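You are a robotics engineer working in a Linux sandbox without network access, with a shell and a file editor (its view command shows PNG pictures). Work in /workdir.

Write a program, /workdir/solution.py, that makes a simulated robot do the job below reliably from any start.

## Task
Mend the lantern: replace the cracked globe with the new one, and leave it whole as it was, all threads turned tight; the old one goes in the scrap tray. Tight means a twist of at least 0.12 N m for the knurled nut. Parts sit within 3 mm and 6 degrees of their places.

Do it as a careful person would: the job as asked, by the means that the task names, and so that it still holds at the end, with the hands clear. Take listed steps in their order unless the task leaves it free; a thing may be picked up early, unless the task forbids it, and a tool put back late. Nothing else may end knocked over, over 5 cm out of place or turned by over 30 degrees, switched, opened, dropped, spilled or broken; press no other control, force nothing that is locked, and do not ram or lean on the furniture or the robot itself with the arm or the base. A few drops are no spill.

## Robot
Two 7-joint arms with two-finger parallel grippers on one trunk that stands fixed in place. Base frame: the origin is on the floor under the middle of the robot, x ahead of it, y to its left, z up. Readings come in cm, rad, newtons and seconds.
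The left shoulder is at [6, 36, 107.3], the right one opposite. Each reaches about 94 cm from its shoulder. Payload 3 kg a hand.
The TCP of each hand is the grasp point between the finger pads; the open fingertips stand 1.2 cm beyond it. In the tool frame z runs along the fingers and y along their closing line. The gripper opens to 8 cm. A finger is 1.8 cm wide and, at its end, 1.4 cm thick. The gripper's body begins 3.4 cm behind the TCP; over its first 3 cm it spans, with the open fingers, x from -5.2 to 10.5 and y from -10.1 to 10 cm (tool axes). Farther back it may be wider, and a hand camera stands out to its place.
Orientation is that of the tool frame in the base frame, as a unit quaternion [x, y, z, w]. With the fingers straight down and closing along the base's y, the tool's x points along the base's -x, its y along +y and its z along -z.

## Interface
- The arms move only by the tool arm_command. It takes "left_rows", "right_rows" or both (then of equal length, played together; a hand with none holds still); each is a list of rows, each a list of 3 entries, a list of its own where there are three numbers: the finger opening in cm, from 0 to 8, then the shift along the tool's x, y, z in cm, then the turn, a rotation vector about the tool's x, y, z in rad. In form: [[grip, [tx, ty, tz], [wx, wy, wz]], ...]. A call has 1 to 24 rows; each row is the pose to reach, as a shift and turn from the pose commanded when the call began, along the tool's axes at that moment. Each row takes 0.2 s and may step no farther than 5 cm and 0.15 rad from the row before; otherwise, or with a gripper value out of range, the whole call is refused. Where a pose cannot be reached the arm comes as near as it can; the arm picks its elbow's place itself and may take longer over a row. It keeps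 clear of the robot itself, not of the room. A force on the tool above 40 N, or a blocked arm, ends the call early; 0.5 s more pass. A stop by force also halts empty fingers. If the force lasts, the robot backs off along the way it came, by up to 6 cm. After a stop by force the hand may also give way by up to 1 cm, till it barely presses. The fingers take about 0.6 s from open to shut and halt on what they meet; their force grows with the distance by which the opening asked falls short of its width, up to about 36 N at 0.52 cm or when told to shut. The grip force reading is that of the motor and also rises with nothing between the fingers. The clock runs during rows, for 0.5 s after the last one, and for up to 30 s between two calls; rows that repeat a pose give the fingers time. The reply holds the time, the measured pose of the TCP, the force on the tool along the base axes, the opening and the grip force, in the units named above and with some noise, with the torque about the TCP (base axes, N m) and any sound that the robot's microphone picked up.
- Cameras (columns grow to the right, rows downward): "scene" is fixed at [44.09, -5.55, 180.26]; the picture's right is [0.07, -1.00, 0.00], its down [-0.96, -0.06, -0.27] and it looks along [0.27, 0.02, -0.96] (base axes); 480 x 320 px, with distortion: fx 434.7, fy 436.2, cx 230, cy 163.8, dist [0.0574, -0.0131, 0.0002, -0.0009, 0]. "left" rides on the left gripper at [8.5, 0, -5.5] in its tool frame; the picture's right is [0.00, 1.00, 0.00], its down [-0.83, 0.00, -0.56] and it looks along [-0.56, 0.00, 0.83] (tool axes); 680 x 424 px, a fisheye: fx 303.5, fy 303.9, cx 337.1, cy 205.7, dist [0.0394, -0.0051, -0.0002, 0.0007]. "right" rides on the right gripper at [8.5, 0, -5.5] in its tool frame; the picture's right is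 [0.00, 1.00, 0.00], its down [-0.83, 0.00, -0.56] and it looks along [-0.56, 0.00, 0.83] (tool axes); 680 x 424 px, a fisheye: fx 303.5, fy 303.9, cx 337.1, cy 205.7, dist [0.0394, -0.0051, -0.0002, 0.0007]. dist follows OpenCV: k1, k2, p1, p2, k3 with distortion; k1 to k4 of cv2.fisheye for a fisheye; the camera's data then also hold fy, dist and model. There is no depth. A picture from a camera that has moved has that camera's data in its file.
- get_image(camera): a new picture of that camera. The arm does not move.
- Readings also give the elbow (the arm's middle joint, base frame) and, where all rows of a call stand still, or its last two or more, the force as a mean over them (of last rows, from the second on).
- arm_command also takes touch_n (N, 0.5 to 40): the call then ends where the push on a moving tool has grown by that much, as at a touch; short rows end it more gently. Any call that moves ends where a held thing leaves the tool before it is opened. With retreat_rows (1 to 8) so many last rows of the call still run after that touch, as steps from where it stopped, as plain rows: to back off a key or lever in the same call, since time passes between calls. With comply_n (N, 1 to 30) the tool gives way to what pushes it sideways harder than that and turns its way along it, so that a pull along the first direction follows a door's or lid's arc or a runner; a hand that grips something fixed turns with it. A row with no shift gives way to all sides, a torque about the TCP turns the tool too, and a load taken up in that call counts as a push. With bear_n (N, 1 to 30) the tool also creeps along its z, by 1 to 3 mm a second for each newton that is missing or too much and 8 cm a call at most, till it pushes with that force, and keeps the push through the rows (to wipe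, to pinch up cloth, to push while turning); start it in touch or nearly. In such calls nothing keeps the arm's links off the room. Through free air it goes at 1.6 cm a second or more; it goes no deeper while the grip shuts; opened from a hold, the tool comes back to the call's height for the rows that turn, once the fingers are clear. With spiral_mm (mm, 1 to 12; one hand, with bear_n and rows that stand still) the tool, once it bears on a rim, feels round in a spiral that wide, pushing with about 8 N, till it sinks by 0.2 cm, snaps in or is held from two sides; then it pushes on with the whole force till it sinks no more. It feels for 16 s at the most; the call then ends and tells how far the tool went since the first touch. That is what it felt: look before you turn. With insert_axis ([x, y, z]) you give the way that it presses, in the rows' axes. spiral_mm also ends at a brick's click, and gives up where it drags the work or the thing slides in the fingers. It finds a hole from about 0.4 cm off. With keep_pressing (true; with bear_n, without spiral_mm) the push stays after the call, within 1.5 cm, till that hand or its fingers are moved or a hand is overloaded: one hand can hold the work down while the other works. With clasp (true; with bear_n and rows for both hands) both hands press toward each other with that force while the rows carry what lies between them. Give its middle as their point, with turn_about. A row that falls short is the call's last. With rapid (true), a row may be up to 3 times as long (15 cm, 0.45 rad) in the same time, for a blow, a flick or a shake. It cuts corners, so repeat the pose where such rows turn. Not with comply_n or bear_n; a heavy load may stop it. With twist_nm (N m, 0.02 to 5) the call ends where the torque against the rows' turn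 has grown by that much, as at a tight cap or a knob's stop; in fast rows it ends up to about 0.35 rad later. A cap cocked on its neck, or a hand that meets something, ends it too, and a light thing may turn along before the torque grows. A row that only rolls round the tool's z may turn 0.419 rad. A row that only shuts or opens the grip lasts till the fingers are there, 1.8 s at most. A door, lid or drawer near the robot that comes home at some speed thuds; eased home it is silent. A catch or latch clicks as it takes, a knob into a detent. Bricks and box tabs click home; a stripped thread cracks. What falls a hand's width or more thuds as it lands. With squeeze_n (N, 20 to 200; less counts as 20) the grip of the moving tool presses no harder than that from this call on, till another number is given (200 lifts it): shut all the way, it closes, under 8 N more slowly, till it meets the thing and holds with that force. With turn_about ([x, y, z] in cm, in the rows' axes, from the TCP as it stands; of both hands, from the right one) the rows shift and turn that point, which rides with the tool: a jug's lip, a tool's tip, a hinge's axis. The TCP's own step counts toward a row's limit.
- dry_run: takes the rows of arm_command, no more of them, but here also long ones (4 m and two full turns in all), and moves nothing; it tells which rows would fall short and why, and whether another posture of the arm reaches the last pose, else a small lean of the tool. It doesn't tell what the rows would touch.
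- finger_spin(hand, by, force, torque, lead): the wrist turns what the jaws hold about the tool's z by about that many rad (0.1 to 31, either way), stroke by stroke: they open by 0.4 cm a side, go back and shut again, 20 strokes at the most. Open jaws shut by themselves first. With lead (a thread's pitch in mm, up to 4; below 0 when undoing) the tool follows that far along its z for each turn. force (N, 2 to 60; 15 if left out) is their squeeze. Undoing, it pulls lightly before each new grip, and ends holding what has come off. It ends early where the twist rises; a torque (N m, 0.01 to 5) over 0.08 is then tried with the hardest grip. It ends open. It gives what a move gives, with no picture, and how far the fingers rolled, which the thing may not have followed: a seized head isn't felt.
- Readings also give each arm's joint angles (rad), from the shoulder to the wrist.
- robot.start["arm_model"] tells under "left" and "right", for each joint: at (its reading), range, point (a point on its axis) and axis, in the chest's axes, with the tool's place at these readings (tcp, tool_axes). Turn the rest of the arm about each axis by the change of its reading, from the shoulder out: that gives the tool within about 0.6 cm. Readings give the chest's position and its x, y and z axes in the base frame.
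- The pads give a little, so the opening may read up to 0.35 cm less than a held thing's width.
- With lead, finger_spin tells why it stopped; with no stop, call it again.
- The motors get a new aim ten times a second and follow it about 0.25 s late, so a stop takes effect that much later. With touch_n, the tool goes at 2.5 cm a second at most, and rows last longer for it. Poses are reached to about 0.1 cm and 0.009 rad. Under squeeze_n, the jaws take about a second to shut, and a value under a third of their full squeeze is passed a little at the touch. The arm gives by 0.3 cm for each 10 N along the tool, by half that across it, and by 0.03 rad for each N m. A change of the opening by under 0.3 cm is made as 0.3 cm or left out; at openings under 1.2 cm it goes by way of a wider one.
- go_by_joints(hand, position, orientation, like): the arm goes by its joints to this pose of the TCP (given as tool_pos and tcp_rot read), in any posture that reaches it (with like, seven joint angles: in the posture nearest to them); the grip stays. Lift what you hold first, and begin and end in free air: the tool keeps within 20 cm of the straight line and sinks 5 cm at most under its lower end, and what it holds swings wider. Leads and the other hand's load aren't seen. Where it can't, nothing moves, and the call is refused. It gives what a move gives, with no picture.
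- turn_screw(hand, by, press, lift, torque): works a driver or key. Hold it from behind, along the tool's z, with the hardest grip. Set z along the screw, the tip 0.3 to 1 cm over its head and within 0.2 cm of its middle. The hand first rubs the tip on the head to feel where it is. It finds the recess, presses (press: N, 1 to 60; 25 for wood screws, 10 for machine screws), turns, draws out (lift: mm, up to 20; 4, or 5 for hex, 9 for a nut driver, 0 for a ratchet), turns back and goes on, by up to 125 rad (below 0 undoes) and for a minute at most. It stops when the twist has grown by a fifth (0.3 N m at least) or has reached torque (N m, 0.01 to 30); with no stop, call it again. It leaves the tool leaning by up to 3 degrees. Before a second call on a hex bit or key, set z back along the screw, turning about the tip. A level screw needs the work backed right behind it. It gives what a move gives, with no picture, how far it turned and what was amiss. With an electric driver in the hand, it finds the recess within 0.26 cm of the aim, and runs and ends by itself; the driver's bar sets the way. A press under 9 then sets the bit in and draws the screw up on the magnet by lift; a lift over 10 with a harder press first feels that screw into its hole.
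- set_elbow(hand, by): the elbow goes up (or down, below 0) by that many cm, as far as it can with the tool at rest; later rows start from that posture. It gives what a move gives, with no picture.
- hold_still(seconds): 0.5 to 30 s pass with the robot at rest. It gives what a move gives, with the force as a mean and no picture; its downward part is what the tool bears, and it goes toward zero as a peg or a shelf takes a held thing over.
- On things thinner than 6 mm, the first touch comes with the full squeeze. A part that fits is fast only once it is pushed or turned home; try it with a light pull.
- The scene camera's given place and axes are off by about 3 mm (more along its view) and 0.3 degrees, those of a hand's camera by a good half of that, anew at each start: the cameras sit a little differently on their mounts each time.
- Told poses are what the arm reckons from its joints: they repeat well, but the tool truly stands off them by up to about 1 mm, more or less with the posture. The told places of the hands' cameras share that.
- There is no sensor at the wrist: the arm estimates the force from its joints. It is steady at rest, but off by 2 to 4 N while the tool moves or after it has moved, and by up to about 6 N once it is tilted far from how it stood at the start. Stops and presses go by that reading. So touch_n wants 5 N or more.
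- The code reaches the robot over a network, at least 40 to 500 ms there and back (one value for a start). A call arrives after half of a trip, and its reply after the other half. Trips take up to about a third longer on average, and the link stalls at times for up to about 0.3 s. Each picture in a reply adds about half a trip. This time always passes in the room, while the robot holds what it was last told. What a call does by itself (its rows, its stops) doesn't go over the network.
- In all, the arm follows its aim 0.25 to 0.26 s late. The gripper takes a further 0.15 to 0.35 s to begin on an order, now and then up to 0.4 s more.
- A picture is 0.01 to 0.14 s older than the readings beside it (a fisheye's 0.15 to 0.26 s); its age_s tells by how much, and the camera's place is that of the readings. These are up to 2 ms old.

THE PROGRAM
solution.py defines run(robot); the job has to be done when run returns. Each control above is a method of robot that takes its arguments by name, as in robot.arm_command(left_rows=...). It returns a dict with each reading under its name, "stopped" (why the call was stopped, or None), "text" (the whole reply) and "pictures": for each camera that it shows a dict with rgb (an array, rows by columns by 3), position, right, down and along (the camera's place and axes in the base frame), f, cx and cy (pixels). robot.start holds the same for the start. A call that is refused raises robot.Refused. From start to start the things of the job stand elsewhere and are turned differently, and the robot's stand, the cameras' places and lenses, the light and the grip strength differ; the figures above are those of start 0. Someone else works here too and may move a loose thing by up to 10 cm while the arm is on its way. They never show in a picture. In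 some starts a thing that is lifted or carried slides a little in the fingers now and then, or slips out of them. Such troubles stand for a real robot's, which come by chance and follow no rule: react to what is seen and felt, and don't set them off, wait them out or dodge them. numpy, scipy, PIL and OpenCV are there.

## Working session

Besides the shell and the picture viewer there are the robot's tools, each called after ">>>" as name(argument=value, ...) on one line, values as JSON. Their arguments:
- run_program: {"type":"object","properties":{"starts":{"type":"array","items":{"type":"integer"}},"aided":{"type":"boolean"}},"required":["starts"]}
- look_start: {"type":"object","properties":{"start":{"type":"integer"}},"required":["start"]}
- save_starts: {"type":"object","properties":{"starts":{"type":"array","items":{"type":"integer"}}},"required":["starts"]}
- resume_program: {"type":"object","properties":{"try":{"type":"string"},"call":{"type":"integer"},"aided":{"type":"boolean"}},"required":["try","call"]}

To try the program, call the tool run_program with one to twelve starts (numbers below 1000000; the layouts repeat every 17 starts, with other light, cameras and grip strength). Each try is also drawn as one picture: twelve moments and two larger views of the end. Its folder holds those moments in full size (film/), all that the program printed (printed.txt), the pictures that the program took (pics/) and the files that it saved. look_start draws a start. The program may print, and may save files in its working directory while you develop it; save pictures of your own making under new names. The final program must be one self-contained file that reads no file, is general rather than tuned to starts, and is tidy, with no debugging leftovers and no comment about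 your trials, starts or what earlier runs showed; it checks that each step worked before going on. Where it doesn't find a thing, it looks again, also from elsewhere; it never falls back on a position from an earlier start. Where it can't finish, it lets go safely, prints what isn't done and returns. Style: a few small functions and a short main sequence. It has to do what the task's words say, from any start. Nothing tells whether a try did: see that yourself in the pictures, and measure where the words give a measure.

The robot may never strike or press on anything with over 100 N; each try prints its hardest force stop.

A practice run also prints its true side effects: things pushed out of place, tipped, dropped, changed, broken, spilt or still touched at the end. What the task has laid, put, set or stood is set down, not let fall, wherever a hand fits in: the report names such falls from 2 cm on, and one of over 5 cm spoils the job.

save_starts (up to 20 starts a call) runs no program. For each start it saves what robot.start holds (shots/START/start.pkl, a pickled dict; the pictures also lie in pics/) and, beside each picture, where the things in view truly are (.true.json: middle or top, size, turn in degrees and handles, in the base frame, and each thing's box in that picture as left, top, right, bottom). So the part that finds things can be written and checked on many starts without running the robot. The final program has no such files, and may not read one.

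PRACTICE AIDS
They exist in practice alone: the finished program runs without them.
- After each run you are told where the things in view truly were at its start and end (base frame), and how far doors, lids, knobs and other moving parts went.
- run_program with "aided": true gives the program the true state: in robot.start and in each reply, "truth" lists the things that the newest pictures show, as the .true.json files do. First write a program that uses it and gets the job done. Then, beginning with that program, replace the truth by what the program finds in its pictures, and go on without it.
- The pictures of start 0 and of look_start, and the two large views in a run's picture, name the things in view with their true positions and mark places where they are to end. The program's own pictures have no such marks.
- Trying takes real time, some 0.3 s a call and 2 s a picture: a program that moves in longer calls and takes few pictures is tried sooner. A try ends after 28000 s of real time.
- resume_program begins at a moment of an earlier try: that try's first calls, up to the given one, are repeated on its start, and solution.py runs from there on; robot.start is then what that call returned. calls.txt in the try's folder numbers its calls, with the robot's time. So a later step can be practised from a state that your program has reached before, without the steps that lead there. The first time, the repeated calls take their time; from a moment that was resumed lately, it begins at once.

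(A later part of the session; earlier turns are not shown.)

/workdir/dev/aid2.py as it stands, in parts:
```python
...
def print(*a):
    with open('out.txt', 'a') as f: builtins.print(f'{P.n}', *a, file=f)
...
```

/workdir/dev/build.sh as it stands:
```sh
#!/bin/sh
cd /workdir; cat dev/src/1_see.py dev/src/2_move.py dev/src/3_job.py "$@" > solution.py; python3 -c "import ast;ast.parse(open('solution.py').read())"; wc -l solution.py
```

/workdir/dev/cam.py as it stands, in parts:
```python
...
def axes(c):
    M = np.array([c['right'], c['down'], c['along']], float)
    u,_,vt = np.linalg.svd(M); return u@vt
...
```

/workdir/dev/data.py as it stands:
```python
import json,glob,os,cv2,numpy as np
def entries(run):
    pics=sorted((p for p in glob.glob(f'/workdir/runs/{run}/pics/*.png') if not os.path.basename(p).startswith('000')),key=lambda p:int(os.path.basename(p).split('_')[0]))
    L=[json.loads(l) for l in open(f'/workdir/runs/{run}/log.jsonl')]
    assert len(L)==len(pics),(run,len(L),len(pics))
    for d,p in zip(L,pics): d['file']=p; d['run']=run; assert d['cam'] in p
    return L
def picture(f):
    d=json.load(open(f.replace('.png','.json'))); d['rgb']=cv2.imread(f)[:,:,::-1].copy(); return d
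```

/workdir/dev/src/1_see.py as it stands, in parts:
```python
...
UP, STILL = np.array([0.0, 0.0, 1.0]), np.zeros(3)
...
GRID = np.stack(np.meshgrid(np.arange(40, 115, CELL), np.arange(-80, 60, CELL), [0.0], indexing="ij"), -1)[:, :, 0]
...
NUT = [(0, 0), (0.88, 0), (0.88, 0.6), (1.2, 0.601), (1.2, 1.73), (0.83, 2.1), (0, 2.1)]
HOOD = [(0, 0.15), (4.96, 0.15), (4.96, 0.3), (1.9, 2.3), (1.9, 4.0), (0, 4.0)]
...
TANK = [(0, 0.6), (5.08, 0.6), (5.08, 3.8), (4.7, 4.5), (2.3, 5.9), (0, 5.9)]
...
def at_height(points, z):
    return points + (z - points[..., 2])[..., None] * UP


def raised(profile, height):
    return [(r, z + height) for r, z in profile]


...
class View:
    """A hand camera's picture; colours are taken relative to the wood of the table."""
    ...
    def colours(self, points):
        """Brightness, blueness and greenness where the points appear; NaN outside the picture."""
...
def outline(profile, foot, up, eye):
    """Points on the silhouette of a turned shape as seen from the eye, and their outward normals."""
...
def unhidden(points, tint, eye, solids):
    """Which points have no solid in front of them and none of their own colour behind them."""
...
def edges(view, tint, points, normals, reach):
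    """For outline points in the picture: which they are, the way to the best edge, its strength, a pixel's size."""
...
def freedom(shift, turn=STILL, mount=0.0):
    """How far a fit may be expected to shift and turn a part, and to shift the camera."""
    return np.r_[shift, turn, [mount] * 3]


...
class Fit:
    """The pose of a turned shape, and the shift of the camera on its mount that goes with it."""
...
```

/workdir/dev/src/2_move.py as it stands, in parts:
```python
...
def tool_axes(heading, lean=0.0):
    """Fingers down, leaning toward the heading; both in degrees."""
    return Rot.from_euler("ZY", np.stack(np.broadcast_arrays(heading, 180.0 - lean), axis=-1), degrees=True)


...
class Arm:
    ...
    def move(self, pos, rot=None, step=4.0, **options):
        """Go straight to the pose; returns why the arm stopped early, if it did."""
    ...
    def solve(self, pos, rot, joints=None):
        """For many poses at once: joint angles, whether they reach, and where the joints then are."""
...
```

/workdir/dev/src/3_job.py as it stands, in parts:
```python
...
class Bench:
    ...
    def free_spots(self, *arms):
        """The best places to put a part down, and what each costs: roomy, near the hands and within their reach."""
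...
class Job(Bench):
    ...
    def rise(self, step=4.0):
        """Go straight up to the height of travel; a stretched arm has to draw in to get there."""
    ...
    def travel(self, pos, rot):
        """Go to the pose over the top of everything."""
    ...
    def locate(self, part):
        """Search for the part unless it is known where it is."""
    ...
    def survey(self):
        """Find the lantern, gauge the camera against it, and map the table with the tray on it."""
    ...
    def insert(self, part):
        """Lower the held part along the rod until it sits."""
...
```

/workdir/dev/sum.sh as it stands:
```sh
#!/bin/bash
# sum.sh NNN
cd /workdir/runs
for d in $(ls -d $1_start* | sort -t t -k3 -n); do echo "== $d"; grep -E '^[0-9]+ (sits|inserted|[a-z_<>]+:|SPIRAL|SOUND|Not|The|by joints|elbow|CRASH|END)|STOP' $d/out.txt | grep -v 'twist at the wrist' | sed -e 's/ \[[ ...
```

>>> run_program(starts=[46,47,48,49,67], aided=true)

```text
start 46: the program ran to its end; ended at 647 s after 300 calls; force stops 0; side effects: none; picture: runs/030_start46/film.png
truly, at the start (base frame, cm): new globe middle [88.7, -13.3, 77.7], turned -105.0 degrees; lantern hood middle [78.0, -24.0, 91.6], turned -90.0 degrees; knurled nut middle [78.0, -24.0, 94.7], turned -90.0 degrees; cracked globe middle [78.0, -24.0, 86.6], turned -90.0 degrees; scrap tray top [78.0, 12.0, 74.4], turned -90.0 degrees; gas lantern valve knob middle [73.4, -24.0, 81.2], turned to 0.0 degrees (shut 0.0, open 180.0); gas lantern middle [78.0, -24.0, 84.2], turned -90.0 degrees
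truly, at the end (base frame, cm): new globe middle [78.1, -24.3, 86.6], turned -96.0 degrees; lantern hood middle [78.1, -24.3, 91.6], turned 107.0 degrees; knurled nut middle [78.2, -24.3, 94.7], turned -95.0 degrees; cracked globe middle [77.9, 12.2, 78.1], turned -48.0 degrees; scrap tray top [78.0, 12.0, 74.4], turned -90.0 degrees
truly, parts that move: gas lantern valve knob turns from 0 (shut) to 180 (open) degrees: 0 at the start, 0 to 0 on the way, 0 at the end

start 47: the program ran to its end; ended at 745 s after 320 calls; force stops 0; side effects: none; picture: runs/030_start47/film.png
truly, at the start (base frame, cm): new globe middle [75.7, -15.0, 77.7], turned -120.0 degrees; lantern hood middle [73.0, -29.0, 91.6], turned -90.0 degrees; knurled nut middle [73.0, -29.0, 94.7], turned -90.0 degrees; cracked globe middle [73.0, -29.0, 86.6], turned -90.0 degrees; scrap tray top [73.0, 7.0, 74.4], turned -90.0 degrees; gas lantern valve knob middle [68.4, -29.0, 81.2], turned to 0.0 degrees (shut 0.0, open 180.0)
truly, at the end (base frame, cm): new globe middle [73.1, -29.1, 86.6], turned -128.0 degrees; lantern hood middle [73.1, -29.0, 91.6], turned -109.0 degrees; knurled nut middle [73.1, -29.0, 94.7], turned -114.0 degrees; cracked globe middle [73.1, 7.0, 78.1], turned -60.0 degrees; scrap tray top [73.0, 7.0, 74.4], turned -90.0 degrees; gas lantern valve knob middle [68.6, -29.1, 81.2], turned to 0.0 degrees (shut 0.0, open 180.0)
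truly, parts that move: gas lantern valve knob turns from 0 (shut) to 180 (open) degrees: 0 at the start, 0 to 0 on the way, 0 at the end

start 48: the program ran to its end; ended at 638 s after 290 calls; force stops 0; side effects: none; picture: runs/030_start48/film.png
truly, at the start (base frame, cm): new globe middle [74.0, -6.8, 77.7], turned -44.0 degrees; lantern hood middle [73.0, -19.0, 91.6], turned -90.0 degrees; knurled nut middle [73.0, -19.0, 94.7], turned -90.0 degrees; cracked globe middle [73.0, -19.0, 86.6], turned -90.0 degrees; scrap tray top [73.0, 17.0, 74.4], turned -90.0 degrees; gas lantern valve knob middle [68.4, -19.0, 81.2], turned to 0.0 degrees (shut 0.0, open 180.0); gas lantern middle [73.0, -19.0, 84.2], turned -90.0 degrees
truly, at the end (base frame, cm): new globe middle [73.2, -19.2, 86.6], turned -23.0 degrees; lantern hood middle [73.1, -19.3, 91.6], turned 156.0 degrees; knurled nut middle [73.2, -19.3, 94.7], turned -93.0 degrees; cracked globe middle [73.0, 17.0, 78.1], turned -47.0 degrees; scrap tray top [73.0, 17.0, 74.4], turned -90.0 degrees
truly, parts that move: gas lantern valve knob turns from 0 (shut) to 180 (open) degrees: 0 at the start, 0 to 0 on the way, 0 at the end

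start 49: the program ran to its end; ended at 640 s after 289 calls; force stops 0; side effects: none; picture: runs/030_start49/film.png
truly, at the start (base frame, cm): new globe middle [77.2, 1.0, 77.7], turned 114.0 degrees; lantern hood middle [73.0, -19.0, 91.6], turned -90.0 degrees; knurled nut middle [73.0, -19.0, 94.7], turned -90.0 degrees; cracked globe middle [73.0, -19.0, 86.6], turned -90.0 degrees; scrap tray top [73.0, 17.0, 74.4], turned -90.0 degrees; scrap tray middle [73.0, 17.0, 75.7], turned -90.0 degrees; gas lantern valve knob middle [68.4, -19.0, 81.2], turned to 0.0 degrees (shut 0.0, open 180.0)
truly, at the end (base frame, cm): new globe middle [73.1, -19.0, 86.6], turned 95.0 degrees; lantern hood middle [73.2, -19.1, 91.6], turned 94.0 degrees; knurled nut middle [73.1, -19.1, 94.7], turned -110.0 degrees; cracked globe middle [72.6, 17.0, 78.1], turned -47.0 degrees; scrap tray top [73.0, 17.0, 74.4], turned -90.0 degrees
truly, parts that move: gas lantern valve knob turns from 0 (shut) to 180 (open) degrees: 0 at the start, 0 to 0 on the way, 0 at the end

start 67: the program ran to its end; ended at 1074 s after 507 calls; force stops 0; side effects: none; picture: runs/030_start67/film.png
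truly, at the start (base frame, cm): new globe middle [78.9, -4.8, 77.7], turned 86.0 degrees; lantern hood middle [78.0, -19.0, 91.6], turned -90.0 degrees; knurled nut middle [78.0, -19.0, 94.7], turned -90.0 degrees; cracked globe middle [78.0, -19.0, 86.6], turned -90.0 degrees; scrap tray top [78.0, 17.0, 74.4], turned -90.0 degrees; gas lantern valve knob middle [73.4, -19.0, 81.2], turned to 0.0 degrees (shut 0.0, open 180.0); scrap tray middle [78.0, 17.0, 75.7], turned -90.0 degrees; gas lantern middle [78.0, -19.0, 84.2], turned -90.0 degrees
truly, at the end (base frame, cm): new globe middle [78.2, -19.1, 86.6], turned 86.0 degrees; lantern hood middle [78.1, -19.1, 91.6], turned 144.0 degrees; knurled nut middle [71.5, -39.5, 75.0], turned -118.0 degrees; cracked globe middle [77.9, 17.1, 78.1], turned -60.0 degrees; scrap tray top [78.0, 17.0, 74.4], turned -90.0 degrees
truly, parts that move: gas lantern valve knob turns from 0 (shut) to 180 (open) degrees: 0 at the start, 0 to 0 on the way, 0 at the end
```

```bash
cd /workdir; dev/sum.sh 030 150 40; grep -n 'hood True' runs/030_start67/out.txt
```

```text
== 030_start46
143 STOP park/put/go/move stopped in row 1 (right hand): the held thing left the tool; the commanded pose is now the measured one
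143 SOUND park/put/go/move ['heard: thud']
143 park: the hood slipped out of the fingers
211 inserted new globe [ 0.02 -0.05  0.27]
218 sits new globe True [ 0.08 -0.02  0.32] tilt 0.1 sup 0.44 err [ 0.06 -0.09 -0.05]
241 inserted hood [ 0.05 -0.04  0.12]
248 sits hood True [-0.06  0.1   0.03] tilt 0.2 sup 0.79 err [ 0.11 -0.17 -0.39]
272 inserted nut [ 0.06 -0.07  0.7 ]
287 sits nut True [-0.1   0.02  0.19] tilt 0.3 sup 0.77 err [ 0.17 -0.07 -0.28]
300 The lantern is mended.
300 END 647.3 cpu 31 
== 030_start47
200 inserted new globe [ 0.04 -0.01  0.13]
207 sits new globe True [-0.26 -0.1   0.16] tilt 1.2 sup 0.31 err [-0.19 -0.04  0.11]
218 STOP install/fetch/take/rise/move stopped in row 4 (right hand): the held thing left the tool; the commanded pose is now the measured one
218 install: the hood slipped out of the fingers
261 SPIRAL [ 73.1  -29.1   95.76] [73.04, -28.99, 93.25]
261 inserted hood [-0.12  0.17  0.1 ]
268 sits hood True [-0.04  0.01  0.05] tilt 0.5 sup 0.94 err [-0.03 -0.02 -0.06]
292 inserted nut [ 0.06 -0.04  0.76]
307 sits nut True [-0.02 -0.01  0.02] tilt 0.3 sup 0.80 err [ 0.11  0.01 -0.14]
320 The lantern is mended.
320 END 745.1 cpu 31 
== 030_start48
201 STOP install/insert stopped in row 6 (right hand): it sank and bears again, or is held from two sides; the commanded pose is now the measured one
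201 SPIRAL [ 73.6  -19.2   89.89] [73.45, -19.2, 89.21]
201 inserted new globe [-0.15  0.04  0.21]
208 sits new globe True [ 0.1  -0.05  0.23] tilt 0.0 sup 0.43 err [ 0.06 -0.04 -0.06]
231 inserted hood [0.02 0.04 0.03]
238 sits hood True [ 0.05 -0.03 -0.06] tilt 0.6 sup 0.78 err [ 0.09 -0.14 -0.4 ]
262 inserted nut [0.02 0.05 0.68]
277 sits nut True [ 0.   -0.02  0.  ] tilt 0.2 sup 0.79 err [ 0.16 -0.14 -0.4 ]
290 The lantern is mended.
290 END 637.7 cpu 28 
== 030_start49
200 STOP install/insert stopped in row 6 (right hand): it sank and bears again, or is held from two sides; the commanded pose is now the measured one
200 SPIRAL [ 73.44 -19.28  90.06] [73.39, -19.17, 89.37]
200 inserted new globe [-0.09  0.15  0.16]
207 sits new globe True [ 0.13 -0.09  0.18] tilt 0.3 sup 0.46 err [-0.08 -0.16  0.03]
209 elbow off install/fetch/take/grasp 11 [-0.76  0.79  0.56  1.61 -0.52  0.9  -0.  ]
230 inserted hood [ 0.06 -0.01  0.08]
237 sits hood True [-0.02  0.08 -0.03] tilt 0.2 sup 0.78 err [-0.01 -0.16 -0.23]
254 elbow off install/insert 11 [-0.5   0.74  1.02  1.48 -0.64  1.28 -1.15]
261 inserted nut [ 0.08 -0.1   0.73]
276 sits nut True [-0.1   0.08  0.19] tilt 0.2 sup 0.73 err [-0.04  0.   -0.06]
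289 The lantern is mended.
289 END 640.2 cpu 29 
== 030_start67
143 STOP park/put/go/move stopped in row 2 (right hand): the held thing left the tool; the commanded pose is now the measured one
143 SOUND park/put/go/move ['heard: thud']
143 park: the hood slipped out of the fingers
169 scrap: the cracked globe is not where it was
237 inserted new globe [0.04 0.04 0.15]
244 sits new globe True [-0.15 -0.11  0.3 ] tilt 0.9 sup 0.32 err [-0.13 -0.24  0.05]
255 STOP install/fetch/take/rise/move stopped in row 11 (right hand): the held thing left the tool; the commanded pose is now the measured one
255 SOUND install/fetch/take/rise/move ['heard: thud']
255 install: the hood slipped out of the fingers
297 STOP install/insert stopped in row 6 (right hand): it sank and bears again, or is held from two sides; the commanded pose is now the measured one
297 SPIRAL [ 78.08 -19.15  96.24] [77.71, -19.33, 93.7]
297 inserted hood [-0.31 -0.13  0.22]
304 sits hood True [-0.06  0.04  0.03] tilt 0.2 sup 0.80 err [ 0.08 -0.07 -0.26]
315 STOP install/fetch/take/rise/move stopped in row 5 (right hand): the held thing left the tool; the commanded pose is now the measured one
315 install: the nut slipped out of the fingers
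343 install: stopped in row 1 (right hand): the force on the tool changed by as much as was asked; the commanded pose now lies on the row's line, as f
369 install: stopped in row 7 (right hand): the force on the tool changed by as much as was asked; the commanded pose now lies on the row's line, as f
397 install: stopped in row 1 (right hand): the force on the tool changed by as much as was asked; the commanded pose now lies on the row's line, as f
423 install: stopped in row 7 (right hand): the force on the tool changed by as much as was asked; the commanded pose now lies on the row's line, as f
449 install: stopped in row 7 (right hand): the force on the tool changed by as much as was asked; the commanded pose now lies on the row's line, as f
477 install: stopped in row 1 (right hand): the force on the tool changed by as much as was asked; the commanded pose now lies on the row's line, as f
503 install: stopped in row 7 (right hand): the force on the tool changed by as much as was asked; the commanded pose now lies on the row's line, as f
507 Not done: screw the nut on; tighten the nut
507 END 1074.3 cpu 78 
115:304 sits hood True [-0.06  0.04  0.03] [ 78.18 -19.17  91.34] tilt 0.2 sup 0.80 err [ 0.08 -0.07 -0.26] true tilt 0
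```

```bash
cd /workdir; awk '/sits hood True/{f=1} f' runs/030_start67/out.txt | cut -c1-230 | head -150
```

```text
304 sits hood True [-0.06  0.04  0.03] [ 78.18 -19.17  91.34] tilt 0.2 sup 0.80 err [ 0.08 -0.07 -0.26] true tilt 0
304 choose grasp [ 75.88 -40.11  75.37] (0, 0)
307 track nut [ 75.88 -40.09  74.78] tilt 0.0 sup 0.87 err [-0.12 -0.19 -0.22] true tilt 0
309 track nut [ 75.89 -40.02  74.81] tilt 0.0 sup 0.85 err [-0.11 -0.12 -0.19] true tilt 0
311 track nut [ 75.98 -40.06  74.85] tilt 0.0 sup 0.87 err [-0.02 -0.16 -0.15] true tilt 0
315 STOP install/fetch/take/rise/move stopped in row 5 (right hand): the held thing left the tool; the commanded pose is now the measured one
315 install: the nut slipped out of the fingers
317 let_go [561] nut
322 lantern [ 78.12 -19.25  73.71] err [ 0.02 -0.15]
322 guesses nut 2 [([71.7, -39.8, 75.8], 0.87), ([71.7, -39.8, 75.8], 0.87), ([71.7, -39.8, 75.8], 0.87)]
322 choose close_views [ 69.15 -39.8   84.41] (0, 15)
325 choose close_views [ 72.19 -42.35  84.41] (100, 15)
329 choose close_views [ 71.29 -37.25  84.41] (-80, 15)
334 resting nut [ 71.74 -39.8   74.75] -> [ 71.54 -39.56  74.88] tilt 180.0 sup 0.65 err [ 0.04 -0.06 -0.12] true tilt 180 [ 0. -0. -1.]
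334 choose grasp [ 71.54 -39.56  75.35] (-70, -45)
338 track nut [ 71.37 -39.33  74.9 ] tilt 180.0 sup 0.68 err [-0.13  0.17 -0.1 ] true tilt 180
340 track nut [ 71.34 -39.37  74.92] tilt 180.0 sup 0.54 err [-0.16  0.13 -0.08] true tilt 180
342 track nut [ 71.42 -39.4   74.96] tilt 180.0 sup 0.49 err [-0.08  0.1  -0.04] true tilt 180
343 install: stopped in row 1 (right hand): the force on the tool changed by as much as was asked; the commanded pose now lies on the row's line, as far along as the tool got
345 let_go [632] nut
350 lantern [ 78.14 -19.29  73.7 ] err [ 0.04 -0.19]
350 guesses nut 2 [([71.7, -39.8, 75.8], 0.87), ([71.7, -39.8, 75.8], 0.87), ([71.7, -39.8, 75.8], 0.87)]
350 choose close_views [ 69.11 -39.85  84.43] (0, 15)
353 choose close_views [ 72.14 -42.39  84.43] (100, 15)
357 choose close_views [ 71.24 -37.3   84.43] (-80, 15)
362 resting nut [ 71.69 -39.85  74.77] -> [ 71.52 -39.58  74.86] tilt 180.0 sup 0.69 err [ 0.02 -0.08 -0.14] true tilt 180 [ 0. -0. -1.]
362 choose grasp [ 71.52 -39.58  75.35] (-70, -45)
366 track nut [ 71.41 -39.3   74.88] tilt 180.0 sup 0.62 err [-0.09  0.2  -0.12] true tilt 180
368 track nut [ 71.37 -39.39  74.9 ] tilt 180.0 sup 0.51 err [-0.13  0.11 -0.1 ] true tilt 180
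369 install: stopped in row 7 (right hand): the force on the tool changed by as much as was asked; the commanded pose now lies on the row's line, as far along as the tool got
371 let_go [706] nut
376 lantern [ 78.15 -19.29  73.7 ] err [ 0.05 -0.19]
376 guesses nut 2 [([72.4, -40.5, 74.9], 0.61), ([72.4, -40.5, 74.9], 0.61), ([72.4, -40.5, 74.9], 0.61)]
376 choose close_views [ 69.08 -39.79  84.53] (0, 15)
379 choose close_views [ 72.11 -42.33  84.53] (100, 15)
383 choose close_views [ 71.22 -37.24  84.53] (-80, 15)
388 resting nut [ 71.66 -39.79  74.87] -> [ 71.52 -39.57  74.87] tilt 180.0 sup 0.67 err [ 0.02 -0.07 -0.13] true tilt 180 [ 0. -0. -1.]
388 choose grasp [ 71.52 -39.57  75.35] (-70, -45)
392 track nut [ 71.37 -39.27  74.89] tilt 180.0 sup 0.64 err [-0.13  0.23 -0.11] true tilt 180
394 track nut [ 71.37 -39.36  74.91] tilt 180.0 sup 0.51 err [-0.13  0.14 -0.09] true tilt 180
396 track nut [ 71.44 -39.4   74.95] tilt 180.0 sup 0.49 err [-0.06  0.1  -0.05] true tilt 180
397 install: stopped in row 1 (right hand): the force on the tool changed by as much as was asked; the commanded pose now lies on the row's line, as far along as the tool got
399 let_go [781] nut
404 lantern [ 78.22 -19.32  73.7 ] err [ 0.12 -0.22]
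404 guesses nut 2 [([71.6, -39.8, 75.8], 0.89), ([71.6, -39.7, 75.8], 0.89), ([71.6, -39.8, 75.8], 0.89)]
404 choose close_views [ 69.06 -39.75  84.43] (0, 15)
407 choose close_views [ 72.09 -42.3   84.43] (100, 15)
411 choose close_views [ 71.2  -37.2   84.43] (-80, 15)
416 resting nut [ 71.64 -39.75  74.77] -> [ 71.51 -39.58  74.88] tilt 180.0 sup 0.70 err [ 0.01 -0.08 -0.12] true tilt 180 [ 0.  0. -1.]
416 choose grasp [ 71.51 -39.58  75.35] (-70, -45)
420 track nut [ 71.34 -39.31  74.9 ] tilt 180.0 sup 0.63 err [-0.16  0.19 -0.1 ] true tilt 180
422 track nut [ 71.37 -39.35  74.92] tilt 180.0 sup 0.51 err [-0.13  0.15 -0.08] true tilt 180
423 install: stopped in row 7 (right hand): the force on the tool changed by as much as was asked; the commanded pose now lies on the row's line, as far along as the tool got
425 let_go [852] nut
430 lantern [ 78.19 -19.23  73.69] err [ 0.09 -0.13]
430 guesses nut 2 [([71.8, -39.9, 75.8], 0.8), ([71.8, -39.9, 75.8], 0.8)]
430 choose close_views [ 69.19 -39.88  84.37] (0, 15)
433 choose close_views [ 72.23 -42.43  84.37] (100, 15)
437 choose close_views [ 71.33 -37.33  84.37] (-80, 15)
442 resting nut [ 71.78 -39.88  74.72] -> [ 71.52 -39.6   74.86] tilt 180.0 sup 0.69 err [ 0.02 -0.1  -0.14] true tilt 180 [ 0.  0. -1.]
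442 choose grasp [ 71.52 -39.6   75.35] (-70, -45)
446 track nut [ 71.36 -39.31  74.87] tilt 180.0 sup 0.60 err [-0.14  0.19 -0.13] true tilt 180
448 track nut [ 71.35 -39.35  74.89] tilt 180.0 sup 0.51 err [-0.15  0.15 -0.11] true tilt 180
449 install: stopped in row 7 (right hand): the force on the tool changed by as much as was asked; the commanded pose now lies on the row's line, as far along as the tool got
451 let_go [924] nut
456 lantern [ 78.17 -19.22  73.69] err [ 0.07 -0.12]
456 guesses nut 2 [([71.7, -39.8, 75.8], 0.86), ([71.7, -39.8, 75.8], 0.86), ([71.7, -39.8, 75.8], 0.86), ([71.7, -39.8, 75.8], 0.86)]
456 choose close_views [ 69.11 -39.76  84.4 ] (0, 15)
459 choose close_views [ 72.14 -42.31  84.4 ] (100, 15)
463 choose close_views [ 71.25 -37.21  84.4 ] (-80, 15)
468 resting nut [ 71.7  -39.76  74.74] -> [ 71.51 -39.54  74.88] tilt 180.0 sup 0.71 err [ 0.01 -0.04 -0.12] true tilt 180 [ 0. -0. -1.]
468 choose grasp [ 71.51 -39.54  75.35] (-70, -45)
472 track nut [ 71.38 -39.35  74.9 ] tilt 180.0 sup 0.60 err [-0.12  0.15 -0.1 ] true tilt 180
474 track nut [ 71.39 -39.39  74.92] tilt 180.0 sup 0.50 err [-0.11  0.11 -0.08] true tilt 180
476 track nut [ 71.45 -39.43  74.96] tilt 180.0 sup 0.50 err [-0.05  0.07 -0.04] true tilt 180
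477 install: stopped in row 1 (right hand): the force on the tool changed by as much as was asked; the commanded pose now lies on the row's line, as far along as the tool got
479 let_go [998] nut
484 lantern [ 78.07 -19.3   73.69] err [-0.03 -0.2 ]
484 guesses nut 2 [([72.3, -40.5, 74.9], 0.6), ([72.3, -40.5, 74.9], 0.6), ([72.3, -40.5, 74.9], 0.6)]
484 choose close_views [ 68.99 -39.74  84.57] (0, 15)
487 choose close_views [ 72.03 -42.28  84.57] (100, 15)
491 choose close_views [ 71.13 -37.19  84.57] (-80, 15)
496 resting nut [ 71.58 -39.74  74.91] -> [ 71.52 -39.62  74.8 ] tilt 180.0 sup 0.73 err [ 0.02 -0.12 -0.2 ] true tilt 180 [ 0. -0. -1.]
496 choose grasp [ 71.52 -39.62  75.35] (-70, -45)
500 track nut [ 71.37 -39.32  74.82] tilt 180.0 sup 0.55 err [-0.13  0.18 -0.18] true tilt 180
502 track nut [ 71.33 -39.38  74.84] tilt 180.0 sup 0.48 err [-0.17  0.12 -0.16] true tilt 180
503 install: stopped in row 7 (right hand): the force on the tool changed by as much as was asked; the commanded pose now lies on the row's line, as far along as the tool got
505 let_go [1069] nut
507 Not done: screw the nut on; tighten the nut
507 END 1074.3 cpu 78 {'new globe': ([78.2, -19.1, 86.6], 86.0, 0), 'lantern hood': ([78.1, -19.1, 91.6], 144.0, 0), 'knurled nut': ([71.5, -39.5, 75.0], -118.0, 180), 'cracked glob': ([77.9, 17.1, 78.1], -60.0, 0), 'gas lantern '
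```

```bash
cd /workdir/runs; grep -h ' survey ' 02[0-9]_start*/out.txt 030*/out.txt >/dev/null; for f in 02[3-9]_start*/out.txt 030*/out.txt; do echo -n "${f%/*} "; grep -m1 '^[0-9]* survey \[' $f | cut -c1-75; echo; done | grep survey; cat ../dev/h.py
```

```text
023_start12 15 survey [ 78.03 -24.02  73.83] [ 0.02 -0.25 -0.08] [78.5  12.   73.83] L 
023_start9 15 survey [ 73.03 -18.98  73.9 ] [ 0.3  -0.09  0.27] [73.  17.  73.9] L [73
024_start0 15 survey [ 73.04 -19.02  73.94] [-0.16  0.   -0.25] [73.   17.   73.94] L 
024_start11 15 survey [ 78.02 -14.01  73.74] [ 0.08 -0.31  0.06] [78.   22.   73.74] L 
024_start6 15 survey [ 78.04 -14.03  73.96] [-0.05 -0.12  0.35] [78.   22.   73.96] L 
024_start8 15 survey [ 73.04 -24.11  73.83] [0.12 0.03 0.12] [73.   12.   73.83] L [73
026_start0 15 survey [ 73.04 -19.    73.92] [-0.16  0.   -0.24] [73.   17.   73.92] L 
026_start11 15 survey [ 77.99 -14.01  73.9 ] [ 0.08 -0.22 -0.11] [78.  22.  73.9] L [78
026_start12 15 survey [ 78.04 -24.06  73.85] [ 0.02 -0.26 -0.08] [78.   12.   73.85] L 
026_start8 15 survey [ 73.02 -24.09  73.86] [0.13 0.02 0.09] [73.   12.   73.86] L [73
027_start34 15 survey [ 73.01 -18.99  73.77] [ 0.03  0.06 -0.11] [73.   17.5  73.77] L 
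027_start35 15 survey [ 73.11 -13.98  73.89] [-0.06 -0.1  -0.32] [73.5  22.   73.89] L 
027_start36 15 survey [ 73.   -13.97  73.93] [0.18 0.02 0.18] [73.   22.   73.93] L [73
027_start37 15 survey [ 73.08 -19.07  73.92] [ 0.16 -0.11  0.19] [73.   17.   73.92] L 
027_start38 15 survey [ 72.97 -18.99  73.9 ] [-0.05 -0.09 -0.11] [73.  17.  73.9] L [73
027_start39 15 survey [ 73.1  -18.99  73.84] [-0.   -0.04  0.06] [73.   17.   73.84] L 
027_start40 15 survey [ 78.06 -14.01  73.84] [0.12 0.08 0.11] [78.   22.   73.84] L [78
027_start41 15 survey [72.98 -8.96 73.9 ] [-0.13  0.05 -0.02] [72.5 27.  73.9] L [73.0,
027_start42 15 survey [ 73.07 -24.03  73.83] [ 0.26 -0.13  0.07] [73.   12.   73.83] L 
027_start43 15 survey [ 73.11 -18.96  73.77] [ 0.22 -0.13 -0.45] [73.   17.   73.77] L 
027_start44 15 survey [ 73.02 -23.9   73.77] [-0.09 -0.13 -0.05] [73.   12.5  73.77] L 
027_start45 15 survey [ 77.96 -13.96  73.97] [ 0.   -0.01  0.07] [78.   22.   73.97] L 
029_start40 15 survey [ 78.06 -14.02  73.86] [0.12 0.09 0.09] [78.   22.   73.86] L [78
029_start41 15 survey [72.97 -8.94 73.84] [-0.12  0.03  0.03] [72.5  27.   73.84] L [73
029_start50 15 survey [ 78.07 -18.94  73.8 ] [ 0.08 -0.05  0.03] [78.  17.5 73.8] L [78
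030_start46 15 survey [ 78.18 -24.15  73.57] [-0.07 -0.08  0.23] [78.   12.   73.57] L 
030_start47 15 survey [ 73.02 -29.    73.9 ] [-0.04 -0.14  0.08] [73.   7.  73.9] L [73
030_start48 15 survey [ 73.07 -19.01  73.67] [ 0.02 -0.1  -0.22] [73.   17.   73.67] L 
030_start49 15 survey [ 73.03 -19.04  73.81] [ 0.08 -0.16 -0.11] [72.5  17.   73.81] L 
030_start67 15 survey [ 78.16 -19.12  73.7 ] [-0.19 -0.33  0.15] [78.  17.  73.7] L [78
import sys,re,time; sys.path.insert(0,'/workdir/dev')
from data import *
exec(''.join(open(f'/workdir/dev/src/{f}.py').read() for f in ('1_see','2_move','3_job')))
np.set_printoptions(precision=2,suppress=True,linewidth=200)
TN={'cracked globe':'cracked globe','new globe':'new globe','hood':'lantern hood','nut':'knurled nut'}
def bench(run):
    E=entries(run); p=picture(f'/workdir/runs/{run}/pics/000_right.png')
    wood=np.nanmedian(View(p).colours(at_height(GRID[40:90,70:200],74.3)),axis=(0,1))
    l=[x for x in open(f'/workdir/runs/{run}/out.txt') if ' survey [' in x][0]
    a=[np.array(x.split(),float) for x in re.findall(r'\[([-0-9. e]*)\]',l)[:3]]
    b=Bench(); b.lantern=a[0]; b.table=a[0][2]; b.tray=(a[2],np.eye(3))
    mk=lambda e:View(picture(e['file']),wood,a[1])
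    S=[e for e in E if e['tag'].startswith('survey')]
    b.top,b.bare,b.bulky=map_table([mk(e) for e in S],b.table); b.bulky&=apart(GRID,b.lantern)>8
    return b,E,mk
```

```bash
cd /workdir/dev; cat data.py; cat > /tmp/sv.py <<'EOF'
import sys; sys.path.insert(0,'/workdir/dev')
from h import *
import glob, pickle
from multiprocessing import Pool
runs=[r.split('/')[-1] for r in sorted(glob.glob('/workdir/runs/02[67]_start*')+glob.glob('/workdir/runs/030_start*')+glob.glob('/workdir/runs/023_start*'))]
whole = [("blue", raised(HOOD, 15.6)), ("brass", raised(NUT, 19.6)), ("blue", TANK)]
def fit2(views, shapes, foot, free, swell, rotf, reach=0.7):
    pose, spent = Fit(foot, UP), np.zeros(14)
    for reach in (reach, 0.6 * reach, 0.3, 0.2, 0.2, 0.2):
        pivot = pose.foot + 10*UP
        rows=[]
        for view in views:
            solids = [(tint, profile, pose.foot, pose.up) for tint, profile in shapes]
            offset = pose.mount @ view.axes
            for tint, profile in shapes:
                points, normals = outline(profile, pose.foot, pose.up, view.eye + offset)
                keep = unhidden(points + 0.08 * normals, tint, view.eye + offset, solids)
                if keep.any():
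                    seen, gap, st, px = edges(view, tint, points[keep] - offset, normals[keep], reach)
                    points, normals = points[keep][seen], normals[keep][seen]
                    rows+=list(np.column_stack([normals, np.cross(points - pivot, normals), -normals @ view.axes.T, px*(tint=='blue'), px*(tint=='brass'), np.cross(points-view.eye, normals)@view.axes.T, gap, st, px]))
        found=np.array(rows); fr=np.r_[free, swell, swell, [rotf]*3]
        slopes, (gap, strength, pixel), step = found[:, :14] * fr, found[:, 14:].T, np.zeros(14)
        spent[9:]=0
        for _ in range(6):
            weight = strength**2 / (1 + (3 * (gap - slopes @ step) / reach) ** 2) / (0.01 + 4 * pixel**2)
            step = np.linalg.solve(slopes.T * weight @ slopes + np.eye(14), slopes.T @ (weight * gap) - spent)
        spent += step
        s=step*fr
        pose = Fit(pose.foot+s[:3], UP, 0, pose.mount + s[6:9])
    return pose, s[9:]
def one(run):
    E=entries(run); p=picture(f'/workdir/runs/{run}/pics/000_right.png')
    wood=np.nanmedian(View(p).colours(at_height(GRID[40:90,70:200],74.3)),axis=(0,1))
    S=[e for e in E if e['tag'].startswith('survey')][:5]
    V=[View(picture(e['file']),wood) for e in S]
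    c=np.array(S[-1]['T']['lantern hood']['centre']); true=np.r_[c[:2],74.0]
    out=[]
    for sw,ro in ((0,0),(1,0),(1,0.003)):
        pose,ex=fit2(V,whole,true+[0.1,0.1,-0.1],freedom([1,1,1],mount=0.2),sw,ro)
        out.append(np.r_[pose.foot-true,pose.mount,ex[:2]])
    return out
if __name__=='__main__':
    with Pool(4) as p: R=np.array(p.map(one,runs))
    for r,x in zip(runs,R): print(r.ljust(12), x[0][:3], x[1][:3], x[1][6:], x[2][:3])
    print(R.mean(0)); print(R.std(0))
EOF
python3 /tmp/sv.py
```

```text
import json,glob,os,cv2,numpy as np
def entries(run):
    pics=sorted((p for p in glob.glob(f'/workdir/runs/{run}/pics/*.png') if not os.path.basename(p).startswith('000')),key=lambda p:int(os.path.basename(p).split('_')[0]))
    L=[json.loads(l) for l in open(f'/workdir/runs/{run}/log.jsonl')]
    assert len(L)==len(pics),(run,len(L),len(pics))
    for d,p in zip(L,pics): d['file']=p; d['run']=run; assert d['cam'] in p
    return L
def picture(f):
    d=json.load(open(f.replace('.png','.json'))); d['rgb']=cv2.imread(f)[:,:,::-1].copy(); return d
023_start12  [ 0.03 -0.02 -0.17] [ 0.03 -0.02 -0.09] [-0.3  -0.84] [ 0.03 -0.02 -0.09]
023_start9   [ 0.03  0.02 -0.1 ] [ 0.03  0.02 -0.02] [-0.26 -1.02] [ 0.02  0.02 -0.02]
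026_start0   [ 0.04  0.   -0.08] [0.03 0.   0.04] [-0.72 -1.13] [0.03 0.   0.04]
026_start11  [-0.01 -0.01 -0.09] [-0.   -0.02 -0.  ] [-0.46 -1.06] [-0.01 -0.02  0.01]
026_start12  [ 0.04 -0.06 -0.15] [ 0.04 -0.05 -0.05] [-0.4 -0.9] [ 0.04 -0.05 -0.05]
026_start8   [ 0.02 -0.09 -0.14] [ 0.02 -0.1  -0.07] [-0.38 -0.87] [ 0.02 -0.1  -0.05]
027_start34  [ 0.01  0.01 -0.23] [-0.01  0.01 -0.1 ] [-0.66 -1.  ] [-0.01  0.01 -0.09]
027_start35  [ 0.11  0.02 -0.11] [0.1  0.03 0.01] [-0.47 -1.13] [0.1  0.02 0.01]
027_start36  [ 0.    0.03 -0.07] [-0.01  0.03 -0.04] [-0.2  -0.83] [-0.01  0.03 -0.03]
027_start37  [ 0.08 -0.07 -0.08] [ 0.08 -0.07 -0.01] [-0.42 -0.77] [ 0.07 -0.07  0.02]
027_start38  [-0.03  0.01 -0.1 ] [-0.04  0.01  0.04] [-0.54 -0.95] [-0.04  0.01  0.05]
027_start39  [ 0.1   0.01 -0.16] [ 0.09  0.01 -0.1 ] [-0.36 -0.87] [ 0.09  0.01 -0.09]
027_start40  [ 0.06 -0.01 -0.16] [ 0.05 -0.01 -0.11] [-0.37 -0.97] [ 0.05 -0.01 -0.09]
027_start41  [-0.02  0.05 -0.1 ] [-0.02  0.05  0.03] [-0.61 -1.18] [-0.02  0.05  0.04]
027_start42  [ 0.07 -0.03 -0.17] [ 0.07 -0.03 -0.1 ] [-0.29 -0.84] [ 0.07 -0.03 -0.08]
027_start43  [ 0.11  0.04 -0.24] [ 0.1   0.04 -0.06] [-0.95 -1.39] [ 0.1   0.04 -0.06]
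027_start44  [ 0.02  0.1  -0.23] [ 0.01  0.11 -0.16] [-0.23 -0.78] [ 0.01  0.11 -0.16]
027_start45  [-0.04  0.05 -0.04] [-0.04  0.04  0.  ] [-0.11 -0.78] [-0.04  0.04  0.  ]
030_start46  [ 0.18 -0.14 -0.42] [ 0.16 -0.14 -0.35] [-0.28 -0.85] [ 0.16 -0.14 -0.35]
030_start47  [ 0.02 -0.   -0.1 ] [ 0.01  0.   -0.01] [-0.39 -0.8 ] [ 0.01  0.   -0.02]
030_start48  [ 0.07 -0.01 -0.33] [ 0.06 -0.02 -0.17] [-0.86 -1.21] [ 0.06 -0.02 -0.16]
030_start49  [ 0.03 -0.04 -0.19] [ 0.02 -0.04 -0.07] [-0.51 -1.06] [ 0.02 -0.04 -0.05]
030_start67  [ 0.16 -0.12 -0.29] [ 0.16 -0.13 -0.21] [-0.14 -0.83] [ 0.16 -0.13 -0.22]
[[ 0.05 -0.01 -0.16  0.04 -0.09 -0.02  0.    0.  ]
 [ 0.04 -0.01 -0.07  0.04 -0.08  0.14 -0.43 -0.96]
 [ 0.04 -0.01 -0.06  0.03 -0.11  0.1  -0.39 -0.92]]
[[0.06 0.06 0.09 0.13 0.1  0.18 0.   0.  ]
 [0.05 0.06 0.09 0.13 0.1  0.15 0.21 0.16]
 [0.05 0.06 0.09 0.12 0.09 0.14 0.19 0.16]]
```

```bash
cd /workdir/dev; cat > x9.py <<'EOF'


def run(robot):
    job = Job(robot); job.survey(); arm = job.arm
    out = [np.round(job.lantern, 2)]
    arm.opening = 0.0
    for heading, step in ((0, 0.15), (0, 0.1), (60, 0.15)):
        rot = tool_axes(heading); top = job.lantern + (21.7 + 1.2) * UP
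        job.travel(top + 2.5 * UP, rot)
        r = arm.move(top - 1.0 * UP, rot, step, touch_n=5)
        a = arm.pos[2]
        rep = robot.hold_still(seconds=0.5)
        out.append((bool(r), round(a, 2), rep['right_tool_pos'][2], rep['right_force'][2], arm.width))
    arm.opening = 8.0
    job.locate(job.new)
    spot = job.free_spots(arm)[0][0]
    job.travel(spot + 3.5 * UP, tool_axes(0))
    r = arm.move(spot, tool_axes(0), 0.15, touch_n=5)
    out.append((bool(r), arm.pos))
    job.rise()
    open('out.txt', 'w').write(str(out) + '\n')
EOF
./build.sh dev/x9.py
```

```text
1010 solution.py
```

>>> run_program(starts=[46,48,67,45,44], aided=true)

```text
start 46: the program ran to its end; ended at 120 s after 50 calls; force stops 0; side effects: none; picture: runs/031_start46/film.png
truly, at the start (base frame, cm): new globe middle [88.7, -13.3, 77.7], turned -105.0 degrees; lantern hood middle [78.0, -24.0, 91.6], turned -90.0 degrees; knurled nut middle [78.0, -24.0, 94.7], turned -90.0 degrees; cracked globe middle [78.0, -24.0, 86.6], turned -90.0 degrees; scrap tray top [78.0, 12.0, 74.4], turned -90.0 degrees; gas lantern valve knob middle [73.4, -24.0, 81.2], turned to 0.0 degrees (shut 0.0, open 180.0); gas lantern middle [78.0, -24.0, 84.2], turned -90.0 degrees
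truly, at the end (base frame, cm): new globe middle [88.7, -13.3, 77.7], turned -105.0 degrees; lantern hood middle [78.0, -24.0, 91.6], turned -90.0 degrees; knurled nut middle [78.0, -24.0, 94.7], turned -90.0 degrees; cracked globe middle [78.0, -24.0, 86.6], turned -90.0 degrees; scrap tray top [78.0, 12.0, 74.4], turned -90.0 degrees; gas lantern valve knob middle [73.4, -24.0, 81.2], turned to 0.0 degrees (shut 0.0, open 180.0); gas lantern middle [78.0, -24.0, 84.2], turned -90.0 degrees; scrap tray middle [78.0, 12.0, 75.7], turned -90.0 degrees; gas lantern leaflet middle [106.5, -19.2, 87.3], turned -87.0 degrees
truly, parts that move: gas lantern valve knob turns from 0 (shut) to 180 (open) degrees: 0 at the start, 0 to 0 on the way, 0 at the end

start 48: the program ran to its end; ended at 122 s after 52 calls; force stops 0; side effects: none; picture: runs/031_start48/film.png
truly, at the start (base frame, cm): new globe middle [74.0, -6.8, 77.7], turned -44.0 degrees; lantern hood middle [73.0, -19.0, 91.6], turned -90.0 degrees; knurled nut middle [73.0, -19.0, 94.7], turned -90.0 degrees; cracked globe middle [73.0, -19.0, 86.6], turned -90.0 degrees; scrap tray top [73.0, 17.0, 74.4], turned -90.0 degrees; gas lantern valve knob middle [68.4, -19.0, 81.2], turned to 0.0 degrees (shut 0.0, open 180.0); gas lantern middle [73.0, -19.0, 84.2], turned -90.0 degrees
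truly, at the end (base frame, cm): new globe middle [74.0, -6.8, 77.7], turned -44.0 degrees; lantern hood middle [73.0, -19.0, 91.6], turned -90.0 degrees; knurled nut middle [73.0, -19.0, 94.7], turned -90.0 degrees; cracked globe middle [73.0, -19.0, 86.6], turned -90.0 degrees; scrap tray top [73.0, 17.0, 74.4], turned -90.0 degrees; gas lantern valve knob middle [68.4, -19.0, 81.2], turned to 0.0 degrees (shut 0.0, open 180.0); gas lantern middle [73.0, -19.0, 84.2], turned -90.0 degrees
truly, parts that move: gas lantern valve knob turns from 0 (shut) to 180 (open) degrees: 0 at the start, 0 to 0 on the way, 0 at the end

start 67: the program ran to its end; ended at 120 s after 51 calls; force stops 0; side effects: none; picture: runs/031_start67/film.png
truly, at the start (base frame, cm): new globe middle [78.9, -4.8, 77.7], turned 86.0 degrees; lantern hood middle [78.0, -19.0, 91.6], turned -90.0 degrees; knurled nut middle [78.0, -19.0, 94.7], turned -90.0 degrees; cracked globe middle [78.0, -19.0, 86.6], turned -90.0 degrees; scrap tray top [78.0, 17.0, 74.4], turned -90.0 degrees; gas lantern valve knob middle [73.4, -19.0, 81.2], turned to 0.0 degrees (shut 0.0, open 180.0); scrap tray middle [78.0, 17.0, 75.7], turned -90.0 degrees; gas lantern middle [78.0, -19.0, 84.2], turned -90.0 degrees
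truly, at the end (base frame, cm): new globe middle [78.9, -4.8, 77.7], turned 86.0 degrees; lantern hood middle [78.0, -19.0, 91.6], turned -90.0 degrees; knurled nut middle [78.0, -19.0, 94.7], turned -90.0 degrees; cracked globe middle [78.0, -19.0, 86.6], turned -90.0 degrees; scrap tray top [78.0, 17.0, 74.4], turned -90.0 degrees; gas lantern valve knob middle [73.4, -19.0, 81.2], turned to 0.0 degrees (shut 0.0, open 180.0); gas lantern middle [78.0, -19.0, 84.2], turned -90.0 degrees
truly, parts that move: gas lantern valve knob turns from 0 (shut) to 180 (open) degrees: 0 at the start, 0 to 0 on the way, 0 at the end

start 45: the program ran to its end; ended at 126 s after 54 calls; force stops 0; side effects: none; picture: runs/031_start45/film.png
truly, at the start (base frame, cm): new globe middle [74.4, -0.3, 77.7], turned -163.0 degrees; lantern hood middle [78.0, -14.0, 91.6], turned -90.0 degrees; knurled nut middle [78.0, -14.0, 94.7], turned -90.0 degrees; cracked globe middle [78.0, -14.0, 86.6], turned -90.0 degrees; scrap tray top [78.0, 22.0, 74.4], turned -90.0 degrees; gas lantern valve knob middle [73.4, -14.0, 81.2], turned to 0.0 degrees (shut 0.0, open 180.0)
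truly, at the end (base frame, cm): new globe middle [74.4, -0.3, 77.7], turned -163.0 degrees; lantern hood middle [78.0, -14.0, 91.6], turned -90.0 degrees; knurled nut middle [78.0, -14.0, 94.7], turned -90.0 degrees; cracked globe middle [78.0, -14.0, 86.6], turned -90.0 degrees; scrap tray top [78.0, 22.0, 74.4], turned -90.0 degrees; gas lantern valve knob middle [73.4, -14.0, 81.2], turned to 0.0 degrees (shut 0.0, open 180.0); gas lantern middle [78.0, -14.0, 84.2], turned -90.0 degrees
truly, parts that move: gas lantern valve knob turns from 0 (shut) to 180 (open) degrees: 0 at the start, 0 to 0 on the way, 0 at the end

start 44: the program ran to its end; ended at 122 s after 53 calls; force stops 0; side effects: none; picture: runs/031_start44/film.png
truly, at the start (base frame, cm): new globe middle [73.4, -3.7, 77.7], turned 108.0 degrees; lantern hood middle [73.0, -24.0, 91.6], turned -90.0 degrees; knurled nut middle [73.0, -24.0, 94.7], turned -90.0 degrees; cracked globe middle [73.0, -24.0, 86.6], turned -90.0 degrees; scrap tray top [73.0, 12.0, 74.4], turned -90.0 degrees; gas lantern valve knob middle [68.4, -24.0, 81.2], turned to 0.0 degrees (shut 0.0, open 180.0); gas lantern middle [73.0, -24.0, 84.2], turned -90.0 degrees
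truly, at the end (base frame, cm): new globe middle [73.4, -3.7, 77.7], turned 108.0 degrees; lantern hood middle [73.0, -24.0, 91.6], turned -90.0 degrees; knurled nut middle [73.0, -24.0, 94.7], turned -90.0 degrees; cracked globe middle [73.0, -24.0, 86.6], turned -90.0 degrees; scrap tray top [73.0, 12.0, 74.4], turned -90.0 degrees; gas lantern valve knob middle [68.4, -24.0, 81.2], turned to 0.0 degrees (shut 0.0, open 180.0); gas lantern middle [73.0, -24.0, 84.2], turned -90.0 degrees
truly, parts that move: gas lantern valve knob turns from 0 (shut) to 180 (open) degrees: 0 at the start, 0 to 0 on the way, 0 at the end
```

```bash
cd /workdir/runs; for d in 031*; do echo $d; sed 's/np.float64//g' $d/out.txt; done
```

```text
031_start44
[array([ 73.04, -23.86,  73.76]), (True, (96.96), 96.96, -0.7, 0.0), (True, (96.95), 96.95, 0.0, 0.0), (True, (96.95), 96.95, 0.3, 0.0), (True, array([ 72.01, -44.08,  75.21]))]
031_start45
[array([ 77.98, -13.98,  73.79]), (True, (96.97), 96.97, 2.0, 0.0), (True, (96.96), 96.96, 1.0, 0.0), (True, (96.97), 96.97, 0.9, 0.0), (True, array([ 76.03, -36.08,  75.23]))]
031_start46
[array([ 78.1 , -24.1 ,  73.57]), (True, (96.93), 96.93, 1.6, 0.0), (True, (96.92), 96.92, 2.3, 0.0), (True, (96.93), 96.93, 2.6, 0.0), (True, array([71.99, -8.  , 75.19]))]
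031_start48
[array([ 73.06, -19.03,  73.68]), (True, (96.97), 96.97, 0.6, 0.0), (True, (96.96), 96.96, 1.9, 0.0), (True, (96.95), 96.95, 1.9, 0.0), (True, array([ 72.1 , -40.06,  75.26]))]
031_start67
[array([ 78.08, -19.08,  73.85]), (True, (97.06), 97.06, 1.2, 0.0), (True, (97.05), 97.05, 3.0, 0.0), (True, (97.03), 97.03, 0.4, 0.0), (True, array([ 76.08, -40.04,  75.29]))]
```

```bash
cd /workdir/runs; for d in 030_start46 030_start48 030_start47; do echo $d; grep -E ' (in_hand|track) ' $d/out.txt | sed -E 's/ \[[-0-9. ]*\] tilt/ tilt/; s/ true tilt.*//' | awk 'NR%3==0' | cut -c1-100; done
```

```text
030_start46
37 track nut tilt 0.0 sup 0.84 err [ 0.28 -0.09 -0.46]
128 track nut tilt 0.0 sup 0.87 err [-0.13 -0.24 -0.37]
136 track hood tilt 0.0 sup 0.55 err [ 0.02 -0.18 -0.35]
168 track cracked globe tilt 0.0 sup 0.51 err [ 0.09 -0.22 -0.36]
179 in_hand put cracked globe tilt 0.1 sup 0.58 err [ 0.06 -0.1  -0.19]
190 track new globe tilt 0.0 sup 0.64 err [ 0.39 -0.37 -0.3 ]
201 in_hand side_views new globe tilt 0.7 sup 0.58 err [ 0.13 -0.15 -0.14]
207 in_hand insert new globe tilt 1.1 sup 0.65 err [ 0.03 -0.2  -0.22]
223 track hood tilt 0.0 sup 0.83 err [ 0.05 -0.16 -0.4 ]
234 in_hand side_views hood tilt 0.3 sup 0.71 err [ 0.06 -0.17 -0.3 ]
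251 track nut tilt 0.0 sup 0.85 err [-0.07 -0.18 -0.35]
260 in_hand take nut tilt 0.3 sup 0.78 err [ 0.11 -0.14 -0.43]
268 in_hand insert nut tilt 1.4 sup 0.78 err [ 0.1  -0.07 -0.31]
291 track nut tilt 0.3 sup 0.88 err [ 0.02 -0.13 -0.32]
030_start48
39 track nut tilt 0.0 sup 0.82 err [ 0.18 -0.04 -0.38]
130 track nut tilt 0.0 sup 0.90 err [-0.08 -0.11 -0.27]
138 track hood tilt 0.0 sup 0.68 err [-0.08 -0.   -0.35]
151 track hood tilt 0.0 sup 0.89 err [-0.1  -0.09 -0.37]
159 track cracked globe tilt 0.0 sup 0.64 err [-0.14 -0.01 -0.25]
173 track cracked globe tilt 0.0 sup 0.67 err [-0.1  -0.19 -0.3 ]
181 track new globe tilt 0.0 sup 0.53 err [ 0.16 -0.24 -0.18]
192 in_hand insert new globe tilt 1.1 sup 0.69 err [ 0.   -0.12 -0.2 ]
198 in_hand insert new globe tilt 0.6 sup 0.65 err [-0.02 -0.08 -0.25]
215 track hood tilt 0.0 sup 0.76 err [-0.01 -0.07 -0.35]
226 in_hand insert hood tilt 0.5 sup 0.64 err [-0.05 -0.05 -0.3 ]
243 track nut tilt 0.0 sup 0.84 err [-0.09 -0.04 -0.24]
254 in_hand side_views nut tilt 0.3 sup 0.87 err [ 0.08 -0.09 -0.44]
260 in_hand insert nut tilt 0.3 sup 0.84 err [ 0.09  0.07 -0.39]
283 track nut tilt 0.2 sup 0.79 err [-0.01 -0.06 -0.4 ]
030_start47
39 track nut tilt 0.0 sup 0.82 err [ 0.1   0.   -0.12]
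130 track nut tilt 0.0 sup 0.80 err [-0.09 -0.02 -0.03]
138 track hood tilt 0.0 sup 0.71 err [-0.06  0.05 -0.08]
151 track hood tilt 0.0 sup 0.98 err [ 0.05 -0.04 -0.08]
159 track cracked globe tilt 0.0 sup 0.62 err [-0.3   0.28 -0.04]
173 track cracked globe tilt 0.0 sup 0.68 err [ 0.03 -0.01 -0.03]
181 track new globe tilt 0.0 sup 0.51 err [ 0.11 -0.07  0.03]
192 in_hand insert new globe tilt 0.3 sup 0.64 err [-0.15  0.08  0.  ]
198 in_hand insert new globe tilt 0.8 sup 0.59 err [-0.1   0.13  0.07]
214 track hood tilt 0.0 sup 0.80 err [-0.01 -0.02 -0.05]
245 track hood tilt 0.0 sup 0.79 err [-0.08  0.01 -0.12]
256 in_hand insert hood tilt 0.7 sup 0.65 err [-0.05 -0.05 -0.04]
273 track nut tilt 0.0 sup 0.80 err [-0.12 -0.02  0.02]
284 in_hand side_views nut tilt 0.9 sup 0.84 err [ 0.04  0.02 -0.15]
290 in_hand insert nut tilt 0.9 sup 0.82 err [ 0.02 -0.13  0.04]
313 track nut tilt 0.3 sup 0.82 err [ 0.11  0.03 -0.12]
```

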